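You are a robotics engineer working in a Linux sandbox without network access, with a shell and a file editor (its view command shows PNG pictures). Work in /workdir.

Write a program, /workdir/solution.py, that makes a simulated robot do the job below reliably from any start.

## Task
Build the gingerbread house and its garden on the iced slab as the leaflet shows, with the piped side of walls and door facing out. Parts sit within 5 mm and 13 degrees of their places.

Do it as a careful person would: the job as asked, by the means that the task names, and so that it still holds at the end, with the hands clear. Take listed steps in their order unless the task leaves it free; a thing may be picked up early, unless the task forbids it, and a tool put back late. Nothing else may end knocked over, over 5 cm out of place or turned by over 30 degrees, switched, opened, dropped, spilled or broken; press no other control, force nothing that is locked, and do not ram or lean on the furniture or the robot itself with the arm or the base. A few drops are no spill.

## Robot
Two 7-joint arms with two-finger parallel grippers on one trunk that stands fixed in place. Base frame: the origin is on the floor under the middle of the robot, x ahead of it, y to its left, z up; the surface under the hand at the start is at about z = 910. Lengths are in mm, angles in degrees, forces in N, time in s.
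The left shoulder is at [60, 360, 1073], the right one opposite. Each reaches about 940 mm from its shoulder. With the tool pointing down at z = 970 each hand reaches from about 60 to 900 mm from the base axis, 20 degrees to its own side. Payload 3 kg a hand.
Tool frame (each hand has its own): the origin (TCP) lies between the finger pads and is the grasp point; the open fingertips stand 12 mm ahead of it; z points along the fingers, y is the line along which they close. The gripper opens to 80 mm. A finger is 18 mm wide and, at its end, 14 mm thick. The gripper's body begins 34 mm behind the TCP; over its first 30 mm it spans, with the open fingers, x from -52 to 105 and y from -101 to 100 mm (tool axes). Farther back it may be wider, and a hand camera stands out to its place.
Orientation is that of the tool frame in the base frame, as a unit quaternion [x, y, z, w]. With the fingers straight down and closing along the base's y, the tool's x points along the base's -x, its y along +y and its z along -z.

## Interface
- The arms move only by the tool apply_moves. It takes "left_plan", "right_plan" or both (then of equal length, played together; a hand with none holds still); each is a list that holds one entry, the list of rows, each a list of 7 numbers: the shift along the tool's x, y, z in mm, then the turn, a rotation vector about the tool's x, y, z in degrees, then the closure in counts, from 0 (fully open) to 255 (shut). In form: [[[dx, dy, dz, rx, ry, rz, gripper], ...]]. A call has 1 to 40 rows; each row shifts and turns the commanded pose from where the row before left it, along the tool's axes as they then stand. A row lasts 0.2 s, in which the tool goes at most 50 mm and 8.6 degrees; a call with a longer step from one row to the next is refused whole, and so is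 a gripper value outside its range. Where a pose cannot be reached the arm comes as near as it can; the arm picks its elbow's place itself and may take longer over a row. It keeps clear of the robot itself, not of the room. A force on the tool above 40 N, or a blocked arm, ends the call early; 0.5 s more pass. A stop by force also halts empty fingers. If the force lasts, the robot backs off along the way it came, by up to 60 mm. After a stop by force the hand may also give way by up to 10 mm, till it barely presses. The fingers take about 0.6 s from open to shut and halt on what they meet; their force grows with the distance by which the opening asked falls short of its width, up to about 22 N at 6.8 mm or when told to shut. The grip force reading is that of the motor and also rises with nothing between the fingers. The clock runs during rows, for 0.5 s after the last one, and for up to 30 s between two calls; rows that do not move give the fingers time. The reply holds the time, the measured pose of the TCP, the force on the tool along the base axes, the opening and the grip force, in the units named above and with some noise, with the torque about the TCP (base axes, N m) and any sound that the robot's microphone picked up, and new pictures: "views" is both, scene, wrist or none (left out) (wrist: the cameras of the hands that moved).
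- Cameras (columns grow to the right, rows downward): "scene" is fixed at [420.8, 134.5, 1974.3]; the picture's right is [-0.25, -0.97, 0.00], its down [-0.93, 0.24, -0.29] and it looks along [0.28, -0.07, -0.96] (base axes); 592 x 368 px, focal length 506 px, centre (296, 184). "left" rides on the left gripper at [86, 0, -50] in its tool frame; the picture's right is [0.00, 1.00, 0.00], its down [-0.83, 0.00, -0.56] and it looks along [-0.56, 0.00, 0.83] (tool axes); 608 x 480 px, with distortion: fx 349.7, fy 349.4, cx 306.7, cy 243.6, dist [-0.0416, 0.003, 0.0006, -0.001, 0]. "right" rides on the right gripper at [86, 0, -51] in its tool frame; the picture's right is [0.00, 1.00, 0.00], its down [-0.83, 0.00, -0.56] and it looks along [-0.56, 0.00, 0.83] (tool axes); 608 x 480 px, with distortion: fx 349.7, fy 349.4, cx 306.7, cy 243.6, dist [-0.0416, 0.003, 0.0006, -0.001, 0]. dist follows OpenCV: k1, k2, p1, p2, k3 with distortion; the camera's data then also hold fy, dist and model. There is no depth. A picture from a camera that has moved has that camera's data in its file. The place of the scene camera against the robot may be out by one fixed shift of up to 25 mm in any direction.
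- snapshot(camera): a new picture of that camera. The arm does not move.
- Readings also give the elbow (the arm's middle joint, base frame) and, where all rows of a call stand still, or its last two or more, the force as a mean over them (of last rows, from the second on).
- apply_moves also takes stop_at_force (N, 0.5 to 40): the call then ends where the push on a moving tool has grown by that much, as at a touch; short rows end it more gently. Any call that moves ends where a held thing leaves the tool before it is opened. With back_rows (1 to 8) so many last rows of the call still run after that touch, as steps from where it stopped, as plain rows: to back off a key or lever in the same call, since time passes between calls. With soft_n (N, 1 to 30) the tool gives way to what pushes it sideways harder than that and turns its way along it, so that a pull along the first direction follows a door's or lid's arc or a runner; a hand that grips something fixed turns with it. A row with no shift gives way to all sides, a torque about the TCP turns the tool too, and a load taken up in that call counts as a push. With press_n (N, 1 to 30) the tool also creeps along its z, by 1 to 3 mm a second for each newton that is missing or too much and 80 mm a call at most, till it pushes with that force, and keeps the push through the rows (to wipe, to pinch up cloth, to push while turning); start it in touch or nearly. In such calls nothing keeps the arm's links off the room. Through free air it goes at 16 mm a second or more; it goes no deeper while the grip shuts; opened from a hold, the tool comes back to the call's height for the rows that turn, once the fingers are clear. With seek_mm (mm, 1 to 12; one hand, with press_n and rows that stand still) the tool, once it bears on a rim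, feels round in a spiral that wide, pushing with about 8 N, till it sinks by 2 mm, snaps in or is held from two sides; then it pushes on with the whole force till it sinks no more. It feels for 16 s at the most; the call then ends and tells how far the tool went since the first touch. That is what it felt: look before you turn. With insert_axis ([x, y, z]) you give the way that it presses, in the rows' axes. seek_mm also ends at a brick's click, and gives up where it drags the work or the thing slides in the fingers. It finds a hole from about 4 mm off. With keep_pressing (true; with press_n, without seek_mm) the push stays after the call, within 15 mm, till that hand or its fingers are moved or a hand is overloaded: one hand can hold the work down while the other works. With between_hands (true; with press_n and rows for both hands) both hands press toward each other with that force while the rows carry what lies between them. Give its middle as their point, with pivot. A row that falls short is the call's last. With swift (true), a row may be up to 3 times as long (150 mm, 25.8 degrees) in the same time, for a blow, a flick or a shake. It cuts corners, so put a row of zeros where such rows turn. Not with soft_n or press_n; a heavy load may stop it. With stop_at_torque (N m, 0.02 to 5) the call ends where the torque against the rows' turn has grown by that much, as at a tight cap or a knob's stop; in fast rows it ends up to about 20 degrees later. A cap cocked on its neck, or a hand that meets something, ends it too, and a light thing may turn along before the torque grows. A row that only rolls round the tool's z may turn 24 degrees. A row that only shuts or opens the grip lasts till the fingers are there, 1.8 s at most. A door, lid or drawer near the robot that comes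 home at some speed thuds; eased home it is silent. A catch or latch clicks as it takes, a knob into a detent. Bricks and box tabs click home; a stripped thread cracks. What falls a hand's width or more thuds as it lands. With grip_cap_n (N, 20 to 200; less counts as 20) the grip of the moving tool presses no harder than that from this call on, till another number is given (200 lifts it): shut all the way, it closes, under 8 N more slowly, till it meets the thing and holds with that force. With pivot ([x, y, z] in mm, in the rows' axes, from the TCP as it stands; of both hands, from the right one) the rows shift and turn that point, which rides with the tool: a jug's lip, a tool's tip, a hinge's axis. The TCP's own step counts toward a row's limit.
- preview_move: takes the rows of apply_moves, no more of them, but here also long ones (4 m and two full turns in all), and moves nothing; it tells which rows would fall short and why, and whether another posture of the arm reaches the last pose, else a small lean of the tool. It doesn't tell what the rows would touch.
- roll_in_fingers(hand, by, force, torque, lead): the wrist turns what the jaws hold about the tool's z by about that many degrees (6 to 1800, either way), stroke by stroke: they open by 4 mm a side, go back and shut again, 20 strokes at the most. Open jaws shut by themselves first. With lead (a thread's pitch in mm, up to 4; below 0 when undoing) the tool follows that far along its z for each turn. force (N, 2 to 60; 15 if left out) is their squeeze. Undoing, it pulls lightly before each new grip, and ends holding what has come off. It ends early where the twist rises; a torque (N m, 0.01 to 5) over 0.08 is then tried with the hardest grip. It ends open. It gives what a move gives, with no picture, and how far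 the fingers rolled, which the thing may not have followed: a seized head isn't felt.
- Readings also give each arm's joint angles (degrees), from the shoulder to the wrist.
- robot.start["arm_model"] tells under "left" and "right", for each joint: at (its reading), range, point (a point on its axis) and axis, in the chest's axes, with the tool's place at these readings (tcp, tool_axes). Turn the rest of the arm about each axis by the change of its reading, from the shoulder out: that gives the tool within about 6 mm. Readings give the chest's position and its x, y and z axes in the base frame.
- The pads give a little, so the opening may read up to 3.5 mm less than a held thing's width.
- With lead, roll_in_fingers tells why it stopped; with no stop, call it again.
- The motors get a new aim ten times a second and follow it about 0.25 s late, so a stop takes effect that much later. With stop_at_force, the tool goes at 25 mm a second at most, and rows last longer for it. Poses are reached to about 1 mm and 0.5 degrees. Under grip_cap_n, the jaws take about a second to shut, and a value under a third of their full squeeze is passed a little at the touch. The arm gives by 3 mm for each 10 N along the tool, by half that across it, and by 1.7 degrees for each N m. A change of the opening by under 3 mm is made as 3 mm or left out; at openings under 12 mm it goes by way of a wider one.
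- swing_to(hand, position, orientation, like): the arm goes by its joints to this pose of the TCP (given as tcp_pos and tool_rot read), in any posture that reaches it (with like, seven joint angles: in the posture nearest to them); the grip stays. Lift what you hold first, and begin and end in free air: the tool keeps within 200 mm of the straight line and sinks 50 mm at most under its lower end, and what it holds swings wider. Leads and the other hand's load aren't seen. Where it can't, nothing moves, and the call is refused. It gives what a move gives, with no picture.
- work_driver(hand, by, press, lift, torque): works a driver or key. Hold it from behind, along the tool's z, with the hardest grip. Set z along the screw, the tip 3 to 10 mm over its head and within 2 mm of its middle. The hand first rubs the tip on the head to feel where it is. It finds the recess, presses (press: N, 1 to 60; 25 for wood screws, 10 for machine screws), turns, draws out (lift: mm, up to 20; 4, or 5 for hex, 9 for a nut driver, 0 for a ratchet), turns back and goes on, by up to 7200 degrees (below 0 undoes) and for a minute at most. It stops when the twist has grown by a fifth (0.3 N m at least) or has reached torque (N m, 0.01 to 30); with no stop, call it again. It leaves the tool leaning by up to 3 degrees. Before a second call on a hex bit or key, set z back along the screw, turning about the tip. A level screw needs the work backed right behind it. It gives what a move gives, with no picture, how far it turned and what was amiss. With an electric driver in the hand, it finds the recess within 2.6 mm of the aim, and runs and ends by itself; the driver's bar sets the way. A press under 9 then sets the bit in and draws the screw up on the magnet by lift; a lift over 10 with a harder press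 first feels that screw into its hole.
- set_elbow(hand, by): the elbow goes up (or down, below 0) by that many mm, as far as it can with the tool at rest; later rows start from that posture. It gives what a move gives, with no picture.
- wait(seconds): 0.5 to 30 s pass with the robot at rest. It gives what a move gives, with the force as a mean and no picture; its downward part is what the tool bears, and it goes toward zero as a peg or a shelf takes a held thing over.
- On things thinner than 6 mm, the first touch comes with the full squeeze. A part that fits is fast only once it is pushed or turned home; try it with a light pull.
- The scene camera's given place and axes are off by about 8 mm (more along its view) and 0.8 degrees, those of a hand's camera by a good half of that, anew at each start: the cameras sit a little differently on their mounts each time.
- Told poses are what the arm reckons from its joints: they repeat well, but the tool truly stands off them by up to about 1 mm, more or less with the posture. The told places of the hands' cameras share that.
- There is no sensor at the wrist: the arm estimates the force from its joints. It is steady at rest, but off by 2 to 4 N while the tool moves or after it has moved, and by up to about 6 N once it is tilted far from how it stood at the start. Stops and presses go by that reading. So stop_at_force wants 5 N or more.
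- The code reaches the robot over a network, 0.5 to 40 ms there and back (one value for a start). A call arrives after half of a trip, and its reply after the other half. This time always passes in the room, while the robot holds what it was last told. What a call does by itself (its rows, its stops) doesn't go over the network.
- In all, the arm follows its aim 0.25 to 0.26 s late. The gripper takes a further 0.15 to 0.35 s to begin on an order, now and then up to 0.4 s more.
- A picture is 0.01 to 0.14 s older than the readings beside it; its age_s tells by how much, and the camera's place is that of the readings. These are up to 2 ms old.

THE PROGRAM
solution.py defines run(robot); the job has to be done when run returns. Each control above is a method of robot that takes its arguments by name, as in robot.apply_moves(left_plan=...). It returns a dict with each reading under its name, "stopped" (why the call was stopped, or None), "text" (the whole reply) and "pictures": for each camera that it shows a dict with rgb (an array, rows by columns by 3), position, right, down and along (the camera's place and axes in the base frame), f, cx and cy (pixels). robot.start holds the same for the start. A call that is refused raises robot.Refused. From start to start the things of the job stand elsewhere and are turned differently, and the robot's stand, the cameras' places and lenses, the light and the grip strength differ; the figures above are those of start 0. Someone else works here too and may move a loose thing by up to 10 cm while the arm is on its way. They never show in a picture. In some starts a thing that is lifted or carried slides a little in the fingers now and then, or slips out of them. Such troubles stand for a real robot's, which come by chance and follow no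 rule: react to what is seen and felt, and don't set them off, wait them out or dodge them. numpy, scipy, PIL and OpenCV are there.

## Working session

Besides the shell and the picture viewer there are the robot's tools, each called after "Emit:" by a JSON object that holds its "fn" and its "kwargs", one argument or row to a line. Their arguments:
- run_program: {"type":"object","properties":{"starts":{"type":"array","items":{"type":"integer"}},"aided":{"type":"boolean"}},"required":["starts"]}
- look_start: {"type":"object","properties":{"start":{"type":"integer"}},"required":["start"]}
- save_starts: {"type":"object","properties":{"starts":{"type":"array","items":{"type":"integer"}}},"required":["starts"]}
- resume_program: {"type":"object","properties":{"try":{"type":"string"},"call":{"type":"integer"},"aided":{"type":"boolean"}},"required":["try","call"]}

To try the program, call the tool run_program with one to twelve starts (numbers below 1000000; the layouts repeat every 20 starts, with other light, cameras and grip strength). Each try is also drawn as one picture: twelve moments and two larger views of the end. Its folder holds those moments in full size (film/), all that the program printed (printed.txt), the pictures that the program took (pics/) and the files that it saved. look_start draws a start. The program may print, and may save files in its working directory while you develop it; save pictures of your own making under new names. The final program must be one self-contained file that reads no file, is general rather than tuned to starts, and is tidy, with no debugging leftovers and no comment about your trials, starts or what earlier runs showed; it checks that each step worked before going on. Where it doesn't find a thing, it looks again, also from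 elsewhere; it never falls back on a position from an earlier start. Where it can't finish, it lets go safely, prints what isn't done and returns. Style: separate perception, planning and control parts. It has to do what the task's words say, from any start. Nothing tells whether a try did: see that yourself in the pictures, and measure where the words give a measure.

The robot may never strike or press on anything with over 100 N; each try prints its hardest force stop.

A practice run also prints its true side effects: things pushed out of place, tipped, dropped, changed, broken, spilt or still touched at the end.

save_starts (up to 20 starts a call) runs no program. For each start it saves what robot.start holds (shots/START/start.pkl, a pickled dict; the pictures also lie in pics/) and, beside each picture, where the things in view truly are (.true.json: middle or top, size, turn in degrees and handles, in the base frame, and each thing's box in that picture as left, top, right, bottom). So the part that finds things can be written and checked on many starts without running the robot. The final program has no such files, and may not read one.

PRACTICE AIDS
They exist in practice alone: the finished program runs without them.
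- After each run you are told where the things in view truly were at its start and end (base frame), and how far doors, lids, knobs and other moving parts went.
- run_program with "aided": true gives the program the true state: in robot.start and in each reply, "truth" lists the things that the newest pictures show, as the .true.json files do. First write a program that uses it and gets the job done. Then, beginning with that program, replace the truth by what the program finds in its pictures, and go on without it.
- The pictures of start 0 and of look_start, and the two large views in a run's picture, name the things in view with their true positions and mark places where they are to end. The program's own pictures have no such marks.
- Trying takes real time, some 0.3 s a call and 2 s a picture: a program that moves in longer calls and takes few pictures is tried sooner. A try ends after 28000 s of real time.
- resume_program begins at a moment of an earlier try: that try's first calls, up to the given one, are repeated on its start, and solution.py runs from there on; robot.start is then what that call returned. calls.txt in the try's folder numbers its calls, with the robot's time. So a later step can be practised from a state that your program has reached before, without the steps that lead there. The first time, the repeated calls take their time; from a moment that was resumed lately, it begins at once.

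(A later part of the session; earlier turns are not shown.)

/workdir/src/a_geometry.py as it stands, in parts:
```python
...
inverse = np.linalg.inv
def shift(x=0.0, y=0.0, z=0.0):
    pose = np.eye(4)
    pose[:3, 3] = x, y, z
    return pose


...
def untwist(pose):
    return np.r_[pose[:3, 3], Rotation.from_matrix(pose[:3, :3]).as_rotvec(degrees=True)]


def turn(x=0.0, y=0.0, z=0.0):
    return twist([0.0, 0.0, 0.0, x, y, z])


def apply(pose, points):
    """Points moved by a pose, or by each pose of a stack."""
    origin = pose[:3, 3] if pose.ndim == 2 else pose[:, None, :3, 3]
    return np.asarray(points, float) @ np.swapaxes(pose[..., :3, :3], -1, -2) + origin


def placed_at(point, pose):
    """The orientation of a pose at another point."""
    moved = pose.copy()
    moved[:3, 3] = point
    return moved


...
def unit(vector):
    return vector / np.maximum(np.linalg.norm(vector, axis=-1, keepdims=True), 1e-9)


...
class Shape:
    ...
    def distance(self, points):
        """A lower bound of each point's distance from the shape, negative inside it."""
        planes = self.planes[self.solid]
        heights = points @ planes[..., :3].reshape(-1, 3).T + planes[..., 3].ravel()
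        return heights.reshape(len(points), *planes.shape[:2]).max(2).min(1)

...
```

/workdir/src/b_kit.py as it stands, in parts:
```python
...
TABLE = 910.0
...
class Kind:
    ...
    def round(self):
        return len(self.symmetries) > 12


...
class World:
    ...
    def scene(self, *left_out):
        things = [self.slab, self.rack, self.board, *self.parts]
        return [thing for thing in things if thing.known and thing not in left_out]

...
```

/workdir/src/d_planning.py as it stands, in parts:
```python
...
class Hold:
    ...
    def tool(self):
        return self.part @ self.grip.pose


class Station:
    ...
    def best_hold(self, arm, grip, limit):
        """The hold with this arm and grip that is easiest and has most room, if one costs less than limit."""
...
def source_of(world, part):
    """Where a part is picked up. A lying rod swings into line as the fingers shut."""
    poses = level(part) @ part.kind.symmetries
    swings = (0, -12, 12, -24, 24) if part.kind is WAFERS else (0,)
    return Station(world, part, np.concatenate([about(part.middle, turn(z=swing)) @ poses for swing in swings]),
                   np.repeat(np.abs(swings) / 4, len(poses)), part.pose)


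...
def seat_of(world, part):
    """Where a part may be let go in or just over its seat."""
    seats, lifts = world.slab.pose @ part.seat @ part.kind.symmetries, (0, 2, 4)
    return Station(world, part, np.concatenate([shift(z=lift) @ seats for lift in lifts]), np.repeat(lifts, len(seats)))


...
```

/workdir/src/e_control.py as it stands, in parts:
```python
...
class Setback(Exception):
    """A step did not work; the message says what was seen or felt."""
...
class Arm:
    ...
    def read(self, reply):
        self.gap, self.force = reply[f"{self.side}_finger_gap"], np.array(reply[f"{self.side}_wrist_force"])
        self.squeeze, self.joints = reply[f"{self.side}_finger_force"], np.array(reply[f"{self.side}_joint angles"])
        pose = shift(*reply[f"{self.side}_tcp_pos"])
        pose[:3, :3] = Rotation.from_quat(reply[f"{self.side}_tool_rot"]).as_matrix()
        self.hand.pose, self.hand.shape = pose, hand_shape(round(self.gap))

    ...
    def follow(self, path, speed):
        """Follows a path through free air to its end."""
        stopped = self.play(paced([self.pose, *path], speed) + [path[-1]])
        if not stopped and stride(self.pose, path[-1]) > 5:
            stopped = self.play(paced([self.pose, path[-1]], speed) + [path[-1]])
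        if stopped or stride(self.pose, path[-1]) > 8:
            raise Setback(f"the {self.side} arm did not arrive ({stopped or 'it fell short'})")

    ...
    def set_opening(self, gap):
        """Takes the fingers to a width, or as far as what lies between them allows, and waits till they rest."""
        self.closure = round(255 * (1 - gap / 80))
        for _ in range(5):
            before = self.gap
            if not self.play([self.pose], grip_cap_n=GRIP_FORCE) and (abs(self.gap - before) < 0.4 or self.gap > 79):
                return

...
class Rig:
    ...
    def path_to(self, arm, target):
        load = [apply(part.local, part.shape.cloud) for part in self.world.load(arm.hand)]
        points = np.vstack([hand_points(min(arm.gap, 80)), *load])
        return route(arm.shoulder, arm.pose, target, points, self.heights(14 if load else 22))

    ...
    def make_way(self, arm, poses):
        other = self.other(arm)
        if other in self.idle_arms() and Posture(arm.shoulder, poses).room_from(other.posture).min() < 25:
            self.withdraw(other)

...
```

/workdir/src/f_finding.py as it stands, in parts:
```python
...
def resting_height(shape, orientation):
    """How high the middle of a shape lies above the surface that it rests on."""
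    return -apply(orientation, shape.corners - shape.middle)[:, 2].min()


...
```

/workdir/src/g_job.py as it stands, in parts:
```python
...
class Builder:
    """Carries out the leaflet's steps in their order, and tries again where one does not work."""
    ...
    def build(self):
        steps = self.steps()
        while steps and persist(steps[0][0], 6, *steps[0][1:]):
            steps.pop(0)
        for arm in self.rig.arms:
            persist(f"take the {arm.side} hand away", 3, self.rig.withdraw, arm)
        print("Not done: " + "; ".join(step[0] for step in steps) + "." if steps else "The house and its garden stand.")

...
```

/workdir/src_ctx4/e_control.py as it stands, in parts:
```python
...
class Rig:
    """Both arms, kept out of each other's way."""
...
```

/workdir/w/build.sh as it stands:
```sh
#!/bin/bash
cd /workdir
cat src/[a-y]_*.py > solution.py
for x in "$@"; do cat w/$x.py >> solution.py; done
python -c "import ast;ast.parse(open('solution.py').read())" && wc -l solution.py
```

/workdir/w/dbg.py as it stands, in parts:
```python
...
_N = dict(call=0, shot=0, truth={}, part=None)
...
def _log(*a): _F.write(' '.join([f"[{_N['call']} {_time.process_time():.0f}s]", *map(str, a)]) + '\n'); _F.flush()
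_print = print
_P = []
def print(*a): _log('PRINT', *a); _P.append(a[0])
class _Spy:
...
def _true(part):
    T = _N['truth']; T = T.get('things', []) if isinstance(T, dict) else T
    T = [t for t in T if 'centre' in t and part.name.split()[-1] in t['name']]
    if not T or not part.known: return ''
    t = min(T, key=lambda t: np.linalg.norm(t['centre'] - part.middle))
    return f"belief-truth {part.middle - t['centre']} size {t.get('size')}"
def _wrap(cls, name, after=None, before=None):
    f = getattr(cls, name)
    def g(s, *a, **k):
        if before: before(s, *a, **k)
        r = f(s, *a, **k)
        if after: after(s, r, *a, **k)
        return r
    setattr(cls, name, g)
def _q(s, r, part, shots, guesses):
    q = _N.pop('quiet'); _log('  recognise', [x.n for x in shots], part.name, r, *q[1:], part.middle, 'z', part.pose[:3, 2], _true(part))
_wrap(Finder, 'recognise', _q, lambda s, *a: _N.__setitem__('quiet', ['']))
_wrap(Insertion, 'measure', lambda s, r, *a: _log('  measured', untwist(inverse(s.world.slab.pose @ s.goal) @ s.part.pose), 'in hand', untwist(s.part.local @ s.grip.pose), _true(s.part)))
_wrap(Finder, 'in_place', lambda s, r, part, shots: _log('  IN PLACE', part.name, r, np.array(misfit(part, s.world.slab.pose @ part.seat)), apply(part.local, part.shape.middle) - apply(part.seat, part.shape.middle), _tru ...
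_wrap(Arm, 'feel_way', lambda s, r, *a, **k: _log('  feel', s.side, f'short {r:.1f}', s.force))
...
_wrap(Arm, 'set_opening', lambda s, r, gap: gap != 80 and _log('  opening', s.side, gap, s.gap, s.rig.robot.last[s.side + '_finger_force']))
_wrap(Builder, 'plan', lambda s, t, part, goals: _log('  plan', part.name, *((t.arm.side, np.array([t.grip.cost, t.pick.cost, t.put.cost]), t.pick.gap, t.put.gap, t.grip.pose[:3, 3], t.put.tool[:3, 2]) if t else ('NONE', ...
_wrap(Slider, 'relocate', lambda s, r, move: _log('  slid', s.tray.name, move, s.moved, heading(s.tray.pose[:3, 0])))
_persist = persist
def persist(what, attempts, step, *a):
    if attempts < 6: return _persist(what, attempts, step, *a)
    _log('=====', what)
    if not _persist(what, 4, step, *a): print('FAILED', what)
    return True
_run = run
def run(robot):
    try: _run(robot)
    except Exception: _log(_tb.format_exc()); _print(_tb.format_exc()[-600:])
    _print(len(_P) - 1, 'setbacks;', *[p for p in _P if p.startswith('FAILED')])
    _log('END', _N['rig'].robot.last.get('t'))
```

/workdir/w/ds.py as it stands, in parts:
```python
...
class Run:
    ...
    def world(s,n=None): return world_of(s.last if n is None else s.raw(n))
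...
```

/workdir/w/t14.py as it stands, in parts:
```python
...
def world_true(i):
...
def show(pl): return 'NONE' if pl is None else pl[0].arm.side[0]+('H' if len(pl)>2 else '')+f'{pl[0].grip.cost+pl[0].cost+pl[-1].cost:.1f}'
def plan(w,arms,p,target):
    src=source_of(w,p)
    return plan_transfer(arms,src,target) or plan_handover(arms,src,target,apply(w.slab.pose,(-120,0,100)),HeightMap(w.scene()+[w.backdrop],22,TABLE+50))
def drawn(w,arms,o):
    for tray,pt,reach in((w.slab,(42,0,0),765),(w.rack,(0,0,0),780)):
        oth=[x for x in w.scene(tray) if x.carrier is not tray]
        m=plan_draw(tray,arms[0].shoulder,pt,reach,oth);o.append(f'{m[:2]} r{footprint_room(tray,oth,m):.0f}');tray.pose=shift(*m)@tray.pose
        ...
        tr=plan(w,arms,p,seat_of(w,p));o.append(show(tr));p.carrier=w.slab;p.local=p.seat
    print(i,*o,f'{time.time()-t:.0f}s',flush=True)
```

```bash
cd /workdir/w; python - <<'E'
s=open('dbg.py').read()
i=s.index("_wrap(Insertion, 'measure'");j=s.index("_wrap(Finder, 'in_place'")
s=s[:i]+'''_wrap(Carry, 'measure', lambda s, r, *a: _log('  measured', untwist(inverse(s.world.slab.pose @ s.goal) @ s.part.pose) if hasattr(s, 'goal') else '', 'in hand', untwist(s.part.local @ s.grip.pose), _true(s.part)))
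'''+s[j:]
i=s.index("_wrap(Builder, 'plan'");j=s.index("_wrap(Slider")
s=s[:i]+'''_wrap(Builder, 'plan', lambda s, t, part, target: _log('  plan', part.name, *([f'| {h.arm.side} g{h.grip.cost:.1f} c{h.cost:.1f} gap{h.gap} at{h.grip.pose[:3, 3]} z{h.tool[:3, 2]}' for h in t] if t else ['NONE'])))
_wrap(Arm, 'holds', lambda s, r, *a: (not r or s.squeeze < 5) and _log('  holds', s.side, r, a, s.gap, s.squeeze))
'''+s[j:]
s=s.replace("q = _N.pop('quiet'); _log('  recognise', [x.n for x in shots], part.name, r,","q = _N.pop('quiet'); _log('  recognise', [x.n for x in shots], part.name, f'{r:.2f}',")
s=s.replace("'z', part.pose[:3, 2], _true(part))","'x', part.pose[:3, 0], 'z', part.pose[:3, 2], _true(part))")
s=s.replace("def print(*a): _log('PRINT', *a); _P.append(a[0])","""class _Stop(Exception): pass
LIMIT, RESUME, DROPS, UNTIL, SKIP, TRIES = 9, None, {}, None, (), 4
def print(*a):
    _log('PRINT', *a); _P.append(a[0])
    if len(_P) > LIMIT: raise _Stop()""")
i=s.index("_persist = persist")
s=s[:i]+'''_persist = persist
def _things(w): return [w.slab, w.rack, w.board, w.backdrop, *w.parts]
def _save(what):
    b = _N['builder']; _N['step'] = _N.get('step', 0) + 1
    _pk.dump(dict(what=what, call=_N['call'], shot=_N['shot'], world={t.name: (t.local, t.carrier.name if t.carrier else None) for t in _things(b.world)},
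        arms=[(a.camera.mount.value, a.camera.gains, a.closure) for a in b.rig.arms], moved=b.slab.moved, mishap=b.mishap,
        start={k: b.rig.robot.start[k] for k in ('arm_model', 'chest position')}), open(f"st{_N['call']:04d}.pkl", 'wb'))
def persist(what, attempts, step, *a):
    if attempts < 6: return _persist(what, attempts, step, *a)
    if UNTIL and UNTIL in what: raise _Stop()
    if any(k in what for k in SKIP): return True
    def logged(*a): _log('=====', what); _save(what); step(*a)
    if not _persist(what, TRIES, logged, *a): print('FAILED', what); _N['builder'].mishap = False
    return True
_binit, _steps = Builder.__init__, Builder.steps
def _bi(s, robot):
    _N['builder'] = s
    if not RESUME: return _binit(s, robot)
    d = _N['resumed'] = _pk.load(open('/workdir/runs/' + RESUME, 'rb'))
    for k, v in d['start'].items(): robot.start.setdefault(k, v)
    _binit(s, robot); _N['call'], _N['shot'] = d['call'], d['shot']; names = {t.name: t for t in _things(s.world)}
    for n, (p, c) in d['world'].items(): names[n].local, names[n].carrier = p, names.get(c)
    for a, (m, g, c) in zip(s.rig.arms, d['arms']): a.camera.mount.value, a.camera.gains, a.closure = m, g, c
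    s.slab.moved, s.mishap, s.rig.lowest = d['moved'], d['mishap'], TABLE + 50
def _st(s):
    steps = _steps(s)
    return steps[[x[0] for x in steps].index(_N['resumed']['what']):] if RESUME else steps
Builder.__init__, Builder.steps = _bi, _st
_travel = Rig.travel
def _tr(s, arm, target):
    load = s.world.load(arm.hand)
    if load and load[0].name in DROPS:
        path = s.path_to(arm, target); far = np.linalg.norm((path - path[0])[:, :2, 3], axis=1)
        s.make_way(arm, path); arm.follow(path[:max(3, np.searchsorted(far, min(DROPS.pop(load[0].name), far[-1])))], 24)
        _log('  DROP at', load[0].middle); arm.set_opening(80)
        raise Setback('forced drop')
    _travel(s, arm, target)
Rig.travel = _tr
_run = run
def run(robot):
    try: _run(robot)
    except _Stop: pass
    except Exception: _log(_tb.format_exc()); _print(_tb.format_exc()[-600:])
    _print(len(_P), 'prints;', *[p for p in _P if p.startswith('FAILED')], _P[-1:])
    _log('END', _N['rig'].robot.last.get('t'))
'''
open('dbg.py','w').write(s)
E
./build.sh dbg; cat > t25.py <<'E'
"offline: recovery plans for parts lying flat at random places"
from t14 import *
rng=np.random.default_rng(int(sys.argv[1]))
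for name in sys.argv[2:]:
  for trial in range(4):
    i=int(rng.integers(20));w,arms=world_true(i);drawn(w,arms,[])
    p=[q for q in w.parts if name in q.name][0]
    w.parts[8].pose=w.board.pose@shift(108,0,11)@turn(y=90)@shift(z=-56)
    for q in w.parts[:w.parts.index(p)]: q.carrier=w.slab;q.local=q.seat
    a,b=p.middle,apply(w.slab.pose@p.seat,p.shape.middle)
    others=[t for t in w.scene(p)];pts=np.vstack([apply(t.pose,t.shape.cloud) for t in others])
    for _ in range(3000):
        c=a+unit(b-a)*rng.uniform(60,270)+rng.normal(0,40,3);o=turn(z=rng.uniform(0,360))@p.kind.rests[rng.integers(1,len(p.kind.rests)) if len(p.kind.rests)>1 else 0]
        base=rng.choice([TABLE,TABLE+12,TABLE+18,TABLE+20]);c[2]=base+resting_height(p.shape,o)
        pose=placed_at(c,o)@shift(*-p.shape.middle)
        d=p.shape.distance(apply(inverse(pose),pts[np.linalg.norm(pts-c,axis=1)<p.shape.radius+10])).min(initial=9)
        under=min(t.shape.distance(apply(inverse(t.pose),[[c[0],c[1],base-1]]))[0] for t in (w.slab,w.rack,w.board))
        if d>-0.3 and (base==TABLE or under<0) and c[2]-resting_height(p.shape,o)>TABLE-1 and (base>TABLE or under>0): break
    p.carrier=None;p.pose=pose;t=time.time()
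    pl=plan(w,arms,p,seat_of(w,p))
    print(p.name,i,c.round(),base-TABLE,show(pl),f'{time.time()-t:.0f}s',*([f'| {h.arm.side[0]} g{h.grip.cost:.1f} c{h.cost:.1f} z{h.tool[:3, 2]}' for h in pl[:3]]+[pl[1].tool[:3,3].round()] if pl else []),flush=True)
E
export OMP_NUM_THREADS=1; (timeout 550 python t25.py 1 'plain' 'left side' chimney door 'right roof' > o1.txt 2>&1 &) ; timeout 550 python t25.py 2 wafer 'green tree' 'white tree' 'red' 'right fence' 'left stick' > o2.txt 2>&1; sleep 20; cat o1.txt o2.txt
```

```text
2169 solution.py
plain gable 9 [755. 306. 914.] 0.0 NONE 1s
plain gable 2 [816. 242. 914.] 0.0 NONE 1s
plain gable 7 [778. 248. 914.] 0.0 lH8.2 1s | l g3.9 c3.9 z[ 0.  0. -1.] | l g3.9 c1.4 z[-0.62 -0.54 -0.58] | r g0.7 c1.4 z[ 0.16  0.63 -0.76] [ 575.   90. 1022.]
plain gable 9 [767. 336. 914.] 0.0 NONE 1s
left side wall 5 [726. 175. 932.] 18.0 NONE 1s
left side wall 16 [774. 324. 914.] 0.0 NONE 1s
left side wall 6 [728. 261. 914.] 0.0 NONE 1s
left side wall 7 [717. 373. 934.] 20.0 NONE 1s
chimney 13 [780. -20. 939.] 18.0 rH5.4 1s | r g3.6 c1.8 z[ 0.25 -0.43 -0.87] | r g3.6 c0.8 z[ 0.12  0.47 -0.87] | l g0.5 c0.8 z[-0.08 -0.72 -0.69] [ 616.   84. 1038.]
chimney 6 [ 748. -268.  933.] 12.0 rH3.4 1s | r g2.9 c0.1 z[ 0.  0. -1.] | r g2.9 c1.6 z[-0.02  0.76 -0.65] | l g0.2 c1.6 z[ 0.11 -0.82 -0.56] [ 597.   23. 1046.]
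chimney 6 [ 754. -248.  933.] 12.0 NONE 0s
chimney 13 [705. -76. 933.] 12.0 rH2.9 1s | r g2.6 c0.3 z[-0. -0. -1.] | r g2.6 c1.6 z[-0.02  0.76 -0.65] | l g0.2 c1.6 z[ 0.11 -0.82 -0.56] [ 619.   94. 1046.]
door 8 [646. 115. 914.] 0.0 NONE 2s
door 4 [640. 249. 914.] 0.0 NONE 3s
door 4 [633.  61. 914.] 0.0 NONE 3s
door 18 [602. 170. 932.] 18.0 lH7.7 2s | l g3.9 c2.0 z[ 0. -0. -1.] | l g3.9 c1.7 z[ 0.08 -0.76 -0.65] | r g3.3 c1.7 z[-0.32  0.78 -0.54] [ 601.  110. 1050.]
right roof panel 16 [ 736. -226.  934.] 12.0 rH4.0 14s | r g3.6 c0.0 z[ 0.03  0.34 -0.94] | r g3.6 c4.4 z[-0.42  0.91  0.01] | l g1.6 c4.4 z[ 0.42 -0.75 -0.51] [ 630.   59. 1109.]
right roof panel 19 [ 655. -199.  922.] 0.0 NONE 3s
right roof panel 4 [ 841. -148.  934.] 12.0 rH3.6 6s | r g3.3 c0.2 z[ 0.21  0.27 -0.94] | r g3.3 c3.6 z[ 0.24  0.76 -0.6 ] | l g3.1 c3.6 z[-0.1  -0.99 -0.06] [ 614.   20. 1071.]
right roof panel 18 [ 687. -200.  934.] 12.0 rH4.5 12s | r g3.6 c0.6 z[-0.34 -0.02 -0.94] | r g3.6 c4.4 z[-0.42  0.91  0.01] | l g1.6 c4.4 z[ 0.42 -0.75 -0.51] [ 631.   70. 1109.]
wafer roll 16 [ 816. -234.  929.] 12.0 r12.3 2s | r g3.2 c0.6 z[ 0.24  0.1  -0.97] | r g3.2 c8.5 z[ 0.26 -0.   -0.97] [ 701.   78. 1027.]
wafer roll 3 [ 794. -197.  929.] 12.0 r9.0 2s | r g1.8 c1.5 z[-0.  0. -1.] | r g1.8 c5.7 z[-0. -0. -1.] [ 685.  -10. 1028.]
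wafer roll 12 [ 826. -322.  929.] 12.0 r7.6 2s | r g1.8 c0.0 z[-0.  0. -1.] | r g1.8 c5.7 z[-0. -0. -1.] [ 690.    3. 1028.]
wafer roll 11 [719. -15. 917.] 0.0 NONE 7s
green tree 2 [592.  77. 932.] 18.0 lH6.6 2s | l g3.9 c1.9 z[-0. -0. -1.] | l g3.9 c1.2 z[ 0.13 -0.6  -0.79] | r g0.2 c1.2 z[-0.13  0.78 -0.61] [ 560.   11. 1040.]
green tree 3 [659. 228. 934.] 20.0 lH5.8 1s | l g3.9 c1.0 z[ 0. -0. -1.] | l g3.9 c1.2 z[-0.33 -0.74 -0.59] | r g0.3 c1.2 z[ 0.2   0.55 -0.81] [ 576.   27. 1060.]
green tree 13 [788. 231. 914.] 0.0 NONE 1s
green tree 13 [810. 284. 914.] 0.0 lH11.3 1s | l g3.9 c3.9 z[-0.  0. -1.] | l g3.9 c1.2 z[-0.33 -0.74 -0.59] | r g0.2 c1.2 z[-0.04  0.63 -0.77] [ 625.  125. 1060.]
white tree 9 [552. 142. 914.] 0.0 NONE 1s
white tree 9 [650. 259. 914.] 0.0 NONE 1s
white tree 6 [674. 135. 914.] 0.0 NONE 1s
white tree 19 [646.  52. 932.] 18.0 NONE 1s
red gumdrop 0 [ 564. -171.  933.] 12.0 NONE 1s
red gumdrop 18 [ 619. -196.  933.] 12.0 NONE 1s
red gumdrop 3 [ 624. -185.  933.] 12.0 NONE 1s
red gumdrop 8 [646. -88. 921.] 0.0 NONE 1s
right fence 8 [528. 124. 914.] 0.0 NONE 2s
right fence 9 [546. 191. 914.] 0.0 NONE 2s
right fence 3 [597. 207. 926.] 12.0 NONE 1s
right fence 7 [514. 226. 914.] 0.0 lH6.0 2s | l g3.9 c2.0 z[-0. -0. -1.] | l g3.9 c1.5 z[-0.08 -0.76 -0.64] | r g1.7 c1.5 z[-0.48  0.6  -0.64] [ 597.   59. 1052.]
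left stick 13 [645.  49. 915.] 0.0 NONE 1s
left stick 0 [579.  55. 933.] 18.0 r8.7 0s | r g3.7 c1.5 z[ 0. -0. -1.] | r g3.7 c3.5 z[ 0.97 -0.22 -0.  ] [558.  72. 970.]
left stick 6 [676.  22. 915.] 0.0 NONE 1s
left stick 19 [ 622. -279.  927.] 12.0 r6.9 0s | r g3.7 c0.5 z[ 0.  0. -1.] | r g3.7 c2.7 z[ 0.97 -0.26 -0.  ] [503. -25. 970.]
```

```bash
cd /workdir/w; python - <<'E'
s=open('t25.py').read()
s=s.replace("if d>-0.3 and","inside=min(t.shape.distance(apply(inverse(t.pose)@pose,p.shape.cloud)).min() for t in others if np.linalg.norm(t.middle-c)<t.shape.radius+p.shape.radius) if d>-.3 and any(np.linalg.norm(t.middle-c)<t.shape.radius+p.shape.radius for t in others) else 0\n        if inside>-.3 and d>-0.3 and")
s=s.replace("    print(p.name,i,","    if not pl:\n        cnt=[[sum(st.best_hold(a,g,16) is not None for g in p.kind.grips) for a in arms] for st in (source_of(w,p),seat_of(w,p))];print('   holds',cnt,end=' ')\n    print(p.name,i,")
s=s.replace("*([f'| {h.arm.side[0]} g{h.grip.cost:.1f} c{h.cost:.1f} z{h.tool[:3, 2]}' for h in pl[:3]]+[pl[1].tool[:3,3].round()] if pl else [])","*([f'| g{h.grip.cost:.1f} c{h.cost:.1f}' for h in pl[::3 if len(pl)>2 else 1]] if pl else [])")
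s=s.replace('range(4):','range(6):')
open('t25.py','w').write(s)
E
export OMP_NUM_THREADS=1; (timeout 550 python t25.py 1 'plain' 'left side' chimney door 'right roof' > o1.txt 2>&1 &) ; timeout 550 python t25.py 2 wafer 'green tree' 'white tree' 'red' 'right fence' 'left stick' > o2.txt 2>&1; sleep 30; cat o1.txt o2.txt
```

```text
plain gable 9 [780. 104. 932.] 18.0 lH6.5 1s | g3.9 c2.0 | g0.2 c0.6
plain gable 10 [781. 120. 932.] 18.0 lH6.1 1s | g3.9 c2.0 | g0.2 c0.2
   holds [[0, 0], [25, 17]] plain gable 4 [856. 203. 914.] 0.0 NONE 1s
plain gable 15 [698.  58. 932.] 18.0 lH5.9 1s | g3.9 c2.0 | g0.2 c0.0
   holds [[1, 0], [25, 16]] plain gable 17 [769. 120. 932.] 18.0 NONE 1s
plain gable 14 [735. 137. 932.] 18.0 lH6.2 1s | g3.9 c1.9 | g0.7 c0.4
   holds [[1, 0], [20, 4]] left side wall 18 [741. 421. 934.] 20.0 NONE 1s
left side wall 16 [826. 381. 934.] 20.0 lH9.1 1s | g3.9 c1.5 | g0.5 c3.7
   holds [[3, 0], [20, 8]] left side wall 6 [783. 374. 934.] 20.0 NONE 1s
   holds [[2, 0], [20, 0]] left side wall 13 [791. 213. 932.] 18.0 NONE 1s
left side wall 0 [708. 155. 932.] 18.0 lH6.7 1s | g5.2 c0.5 | g1.1 c1.0
   holds [[1, 0], [20, 8]] left side wall 14 [740. 132. 932.] 18.0 NONE 1s
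chimney 12 [ 700. -315.  933.] 12.0 rH3.5 1s | g2.6 c0.1 | g0.2 c0.8
chimney 1 [ 638. -457.  933.] 12.0 rH4.1 1s | g2.6 c0.1 | g0.2 c1.4
chimney 14 [712. -76. 939.] 18.0 lH4.7 0s | g2.9 c1.8 | g0.0 c0.0
chimney 5 [682. -45. 939.] 18.0 lH3.8 0s | g2.9 c0.9 | g0.0 c0.0
   holds [[0, 0], [15, 21]] chimney 2 [ 675. -245.  933.] 12.0 NONE 0s
chimney 8 [ 674. -294.  933.] 12.0 rH3.1 0s | g2.6 c0.1 | g0.2 c0.3
door 2 [559. -37. 932.] 18.0 rH7.1 2s | g3.9 c2.0 | g3.3 c1.2
   holds [[4, 4], [11, 11]] door 9 [650. 160. 932.] 18.0 NONE 5s
   holds [[0, 0], [11, 11]] door 16 [639. 107. 932.] 18.0 NONE 4s
   holds [[0, 0], [11, 11]] door 3 [660. 115. 932.] 18.0 NONE 6s
   holds [[0, 0], [11, 11]] door 15 [700.  18. 932.] 18.0 NONE 6s
   holds [[2, 1], [11, 11]] door 3 [641. 110. 932.] 18.0 NONE 5s
right roof panel 4 [ 755. -220.  934.] 12.0 rH4.7 9s | g3.6 c1.0 | g2.5 c0.0
right roof panel 4 [ 739. -135.  934.] 12.0 rH5.2 5s | g4.2 c1.0 | g2.5 c0.0
right roof panel 12 [ 778. -129.  922.] 0.0 rH3.9 10s | g3.6 c0.0 | g2.5 c0.3
   holds [[0, 0], [80, 107]] right roof panel 12 [ 704. -146.  922.] 0.0 NONE 5s
right roof panel 10 [ 807. -103.  922.] 0.0 rH4.6 5s | g4.5 c0.0 | g2.5 c0.1
right roof panel 3 [ 742. -284.  934.] 12.0 rH3.7 7s | g3.3 c0.0 | g2.5 c0.4
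wafer roll 16 [ 816. -234.  929.] 12.0 r12.3 2s | g3.2 c0.6 | g3.2 c8.5
wafer roll 3 [ 794. -197.  929.] 12.0 r9.0 2s | g1.8 c1.5 | g1.8 c5.7
wafer roll 12 [ 826. -322.  929.] 12.0 r7.6 2s | g1.8 c0.0 | g1.8 c5.7
wafer roll 11 [769. -82. 929.] 12.0 r14.7 3s | g3.2 c2.2 | g3.2 c9.4
wafer roll 8 [ 767. -174.  929.] 12.0 r9.3 2s | g2.1 c0.0 | g2.1 c7.2
wafer roll 13 [ 809. -182.  929.] 12.0 r15.7 2s | g3.2 c3.6 | g3.2 c9.0
green tree 18 [512. 121. 914.] 0.0 rH6.8 1s | g3.9 c2.9 | g0.0 c0.0
green tree 0 [663. 282. 934.] 20.0 lH6.6 1s | g3.9 c1.0 | g0.0 c1.7
green tree 15 [720. 277. 934.] 20.0 lH8.1 1s | g3.9 c3.0 | g0.0 c1.3
   holds [[0, 0], [32, 26]] green tree 6 [634. 118. 932.] 18.0 NONE 2s
   holds [[0, 0], [34, 28]] green tree 2 [705.  88. 932.] 18.0 NONE 1s
   holds [[2, 2], [34, 26]] green tree 12 [662. 128. 932.] 18.0 NONE 2s
white tree 9 [590. 100. 932.] 18.0 rH7.9 2s | g3.9 c3.1 | g0.3 c0.9
white tree 3 [686. 206. 934.] 20.0 lH6.8 2s | g3.9 c1.0 | g0.3 c1.8
white tree 2 [742. 189. 934.] 20.0 lH6.5 1s | g3.9 c1.0 | g0.3 c1.6
white tree 7 [607.  64. 932.] 18.0 rH7.4 1s | g3.9 c2.6 | g0.3 c0.9
white tree 3 [722. 199. 934.] 20.0 lH6.7 1s | g3.9 c1.0 | g0.3 c1.8
   holds [[0, 0], [18, 2]] white tree 11 [564. 165. 932.] 18.0 NONE 2s
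   holds [[0, 0], [1, 1]] red gumdrop 16 [ 653. -214.  933.] 12.0 NONE 2s
   holds [[0, 0], [1, 1]] red gumdrop 1 [ 526. -205.  921.] 0.0 NONE 2s
   holds [[0, 0], [1, 1]] red gumdrop 19 [ 586. -289.  933.] 12.0 NONE 2s
   holds [[0, 0], [1, 1]] red gumdrop 6 [558. -95. 921.] 0.0 NONE 2s
   holds [[0, 0], [1, 1]] red gumdrop 13 [618.  36. 939.] 18.0 NONE 2s
   holds [[11, 10], [1, 1]] red gumdrop 3 [ 573. -203.  933.] 12.0 NONE 3s
right fence 3 [576. 183. 934.] 20.0 lH5.1 2s | g3.9 c1.0 | g1.7 c0.2
right fence 10 [529. 305. 914.] 0.0 lH6.1 2s | g3.9 c2.0 | g1.7 c0.1
right fence 8 [587. 226. 934.] 20.0 rH6.5 2s | g4.2 c2.1 | g0.2 c0.3
right fence 3 [604. 243. 934.] 20.0 lH5.1 2s | g3.9 c1.0 | g1.7 c0.2
right fence 17 [531. 390. 914.] 0.0 lH6.9 2s | g3.9 c2.1 | g2.6 c0.9
right fence 4 [561. 119. 932.] 18.0 lH7.6 1s | g3.9 c3.6 | g1.7 c0.1
left stick 9 [ 564. -116.  915.] 0.0 r7.7 0s | g3.7 c1.0 | g3.7 c3.0
   holds [[0, 0], [19, 20]] left stick 12 [592.  49. 933.] 18.0 NONE 2s
left stick 12 [547.  -7. 933.] 18.0 r7.6 0s | g3.7 c1.2 | g3.7 c2.7
   holds [[0, 0], [20, 20]] left stick 14 [579.  41. 933.] 18.0 NONE 2s
   holds [[0, 0], [19, 20]] left stick 0 [644. -66. 933.] 18.0 NONE 2s
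   holds [[0, 0], [20, 20]] left stick 1 [ 533. -148.  933.] 18.0 NONE 2s
```

```bash
cd /workdir
pkill -f t25.py; w/build.sh dbg; python -c "import solution"
```

```text
2169 solution.py
```

Emit:
{"fn": "run_program", "kwargs": {
  "starts": [101,106],
  "aided": true
}}

```text
start 101: the program ran to its end; ended at 794 s after 482 calls; force stops 0; side effects: none; picture: runs/016_start101/film.png
truly, at the start (base frame, mm): iced cake slab middle [700.0, -65.0, 919.0], turned -90.0 degrees; plain gable wall middle [784.0, 295.0, 968.0], turned -94.0 degrees; star gable wall middle [739.0, 298.0, 968.0], turned -94.0 degrees; gingerbread side wall middle [694.0, 301.0, 950.0], turned -94.0 degrees; gingerbread roof panel middle [763.0, -286.0, 944.0], turned -92.0 degrees; gingerbread fence middle [604.0, 308.0, 941.0], turned -94.0 degrees; peppermint stick middle [655.0, -278.0, 953.0], turned -92.0 degrees; gingerbread side wall middle [649.0, 305.0, 950.0], turned -94.0 degrees; gingerbread roof panel middle [760.0, -371.0, 944.0], turned -92.0 degrees; gingerbread fence middle [560.0, 311.0, 941.0], turned -94.0 degrees; peppermint stick middle [654.0, -328.0, 953.0], turned -92.0 degrees; wafer roll middle [544.0, -202.0, 917.0], turned -94.0 degrees; chocolate door middle [625.0, 171.0, 947.0], turned -94.0 degrees; gingerbread chimney middle [650.0, -458.0, 977.0], turned -92.0 degrees; green tree biscuit middle [775.0, 161.0, 956.0], turned -94.0 degrees; white tree biscuit middle [700.0, 166.0, 961.0], turned -94.0 degrees
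truly, at the end (base frame, mm): iced cake slab middle [629.0, -46.0, 919.0], turned -90.0 degrees; plain gable wall middle [716.0, -45.0, 966.0], turned -90.0 degrees; star gable wall middle [633.0, -46.0, 966.0], turned -90.0 degrees; gingerbread side wall middle [680.0, 276.0, 933.0], turned -94.0 degrees; gingerbread roof panel middle [763.0, -286.0, 944.0], turned -92.0 degrees; gingerbread fence middle [605.0, 308.0, 941.0], turned -94.0 degrees; peppermint stick middle [655.0, -278.0, 953.0], turned -92.0 degrees; gingerbread side wall middle [467.0, -397.0, 938.0], turned 175.0 degrees; gingerbread roof panel middle [760.0, -371.0, 944.0], turned -92.0 degrees; gingerbread fence middle [560.0, 311.0, 941.0], turned -94.0 degrees; peppermint stick middle [654.0, -328.0, 953.0], turned -92.0 degrees; wafer roll middle [568.0, -300.0, 928.0], turned -45.0 degrees; chocolate door middle [625.0, 171.0, 947.0], turned -94.0 degrees; gingerbread chimney middle [650.0, -458.0, 977.0], turned -92.0 degrees; green tree biscuit middle [775.0, 161.0, 956.0], turned -94.0 degrees; white tree biscuit middle [700.0, 166.0, 961.0], turned -94.0 degrees
10 prints; FAILED ['Setback (set in the right side wall): it slipped out of the fingers.']

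start 106: the program ran to its end; ended at 1914 s after 1036 calls; force stops 0; side effects: none; picture: runs/016_start106/film.png
truly, at the start (base frame, mm): iced cake slab middle [750.0, 33.0, 919.0], turned -92.0 degrees; plain gable wall middle [867.0, 411.0, 968.0], turned -90.0 degrees; star gable wall middle [822.0, 411.0, 968.0], turned -90.0 degrees; gingerbread side wall middle [777.0, 411.0, 950.0], turned -90.0 degrees; gingerbread roof panel middle [825.0, -180.0, 944.0], turned -90.0 degrees; gingerbread fence middle [687.0, 411.0, 941.0], turned -90.0 degrees; peppermint stick middle [717.0, -175.0, 953.0], turned -90.0 degrees; gingerbread side wall middle [732.0, 411.0, 950.0], turned -90.0 degrees; gingerbread roof panel middle [825.0, -265.0, 944.0], turned -90.0 degrees; gingerbread fence middle [642.0, 411.0, 941.0], turned -90.0 degrees; peppermint stick middle [717.0, -225.0, 953.0], turned -90.0 degrees; wafer roll middle [851.0, -70.0, 934.0], turned 90.0 degrees; chocolate door middle [717.0, 276.0, 947.0], turned -90.0 degrees; gingerbread chimney middle [717.0, -355.0, 977.0], turned -90.0 degrees; green tree biscuit middle [867.0, 276.0, 956.0], turned -90.0 degrees; white tree biscuit middle [792.0, 276.0, 961.0], turned -90.0 degrees
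truly, at the end (base frame, mm): iced cake slab middle [677.0, 42.0, 919.0], turned -89.0 degrees; plain gable wall middle [764.0, 43.0, 966.0], turned -89.0 degrees; star gable wall middle [680.0, 42.0, 966.0], turned -89.0 degrees; gingerbread side wall middle [720.0, 89.0, 948.0], turned -178.0 degrees; gingerbread roof panel middle [720.0, 82.0, 1003.0], turned -89.0 degrees; gingerbread fence middle [660.0, 411.0, 941.0], turned -90.0 degrees; peppermint stick middle [717.0, -175.0, 953.0], turned -90.0 degrees; gingerbread roof panel middle [723.0, 3.0, 1003.0], turned -89.0 degrees; gingerbread fence middle [615.0, 411.0, 941.0], turned -90.0 degrees; peppermint stick middle [717.0, -225.0, 953.0], turned -90.0 degrees; wafer roll middle [723.0, 43.0, 1014.0], turned 91.0 degrees; chocolate door middle [669.0, 42.0, 945.0], turned -89.0 degrees; gingerbread chimney middle [734.0, -42.0, 975.0], turned -89.0 degrees; green tree biscuit middle [639.0, 135.0, 954.0], turned -88.0 degrees; white tree biscuit middle [640.0, 135.0, 959.0], turned 1.0 degrees; red gumdrop middle [675.0, -288.0, 934.0], turned -79.0 degrees
10 prints; ['Setback (lowering the red gumdrop): it stopped 3 mm and 16 degrees from its place.']
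```

```bash
cd /workdir; grep -n "PRINT\|=====" runs/016_start101/log.txt | cut -c1-170; echo; grep -n "PRINT\|=====" runs/016_start106/log.txt | cut -c1-170
```

```text
1:[0 1s] ===== look round
8:[25 56s] ===== ready the wafer roll
20:[56 64s] ===== ready the red gumdrop
22:[62 66s] ===== ready the green gumdrop
24:[68 67s] ===== ready the yellow gumdrop
26:[74 69s] ===== draw the slab near
32:[86 72s] ===== draw the rack near
33:[86 73s] ===== set in the plain gable
53:[135 78s] ===== set in the star gable
73:[182 84s] ===== set in the left side wall
102:[247 90s] PRINT Setback (lowering the left side wall): it stopped 7 mm and 0 degrees from its place.
121:[293 94s] PRINT Setback (lowering the left side wall): it stopped 3 mm and 0 degrees from its place.
124:[300 95s] PRINT Setback (set in the left side wall): it does not go in as it is held.
125:[300 95s] ===== set in the left side wall
158:[384 119s] PRINT Setback (lowering the left side wall): the left arm did not arrive (stopped in row 6 (left hand): the held thing left the tool; the commanded pose is
160:[385 119s] PRINT Setback (set in the left side wall): it slipped out of the fingers.
161:[385 119s] ===== set in the left side wall
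171:[416 132s] PRINT Setback (set in the left side wall): no hand can take it as it lies.
172:[416 132s] ===== set in the left side wall
182:[442 145s] PRINT Setback (set in the left side wall): no hand can take it as it lies.
183:[442 145s] PRINT FAILED set in the left side wall
184:[442 145s] ===== set in the right side wall
200:[481 150s] PRINT Setback (lowering the right side wall): the right arm did not arrive (stopped in row 9 (right hand): the held thing left the tool; the commanded pose
202:[482 150s] PRINT Setback (set in the right side wall): it slipped out of the fingers.

1:[0 1s] ===== look round
8:[25 50s] ===== ready the wafer roll
20:[62 59s] ===== ready the red gumdrop
22:[68 60s] ===== ready the green gumdrop
24:[74 62s] ===== ready the yellow gumdrop
34:[103 66s] ===== draw the slab near
52:[136 73s] ===== draw the rack near
58:[149 77s] ===== set in the plain gable
78:[195 82s] PRINT Setback (set in the plain gable): it is not seen in its place after it was let go.
79:[195 82s] ===== set in the plain gable
83:[200 85s] PRINT Setback (set in the plain gable): no hand can take it as it lies.
84:[200 85s] ===== set in the plain gable
102:[239 89s] ===== set in the star gable
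156:[282 104s] ===== set in the left side wall
191:[339 111s] ===== set in the right side wall
212:[390 116s] ===== set in the chimney
322:[434 147s] ===== set in the door
489:[492 198s] ===== set in the right roof panel
619:[538 247s] ===== set in the left roof panel
639:[584 255s] ===== set in the wafer roll
743:[641 287s] ===== set in the green tree
870:[693 327s] ===== set in the white tree
1106:[741 394s] PRINT Setback (lowering the white tree): it is not seen in the fingers.
1108:[743 395s] PRINT Setback (lowering the white tree): the right arm did not arrive (out of reach).
1111:[750 395s] PRINT Setback (set in the white tree): it does not go in as it is held.
1112:[750 395s] ===== set in the white tree
1462:[877 516s] PRINT Setback (lowering the white tree): it is not seen in the fingers.
1659:[919 570s] ===== set in the red gumdrop
1671:[949 574s] PRINT Setback (lowering the red gumdrop): it has slid so far in the fingers that the hand has no room.
1675:[955 575s] PRINT Setback (lowering the red gumdrop): it has slid so far in the fingers that the hand has no room.
1678:[962 575s] PRINT Setback (set in the red gumdrop): it does not go in as it is held.
1679:[962 575s] ===== set in the red gumdrop
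1724:[1029 602s] PRINT Setback (lowering the red gumdrop): it stopped 3 mm and 16 degrees from its place.
```

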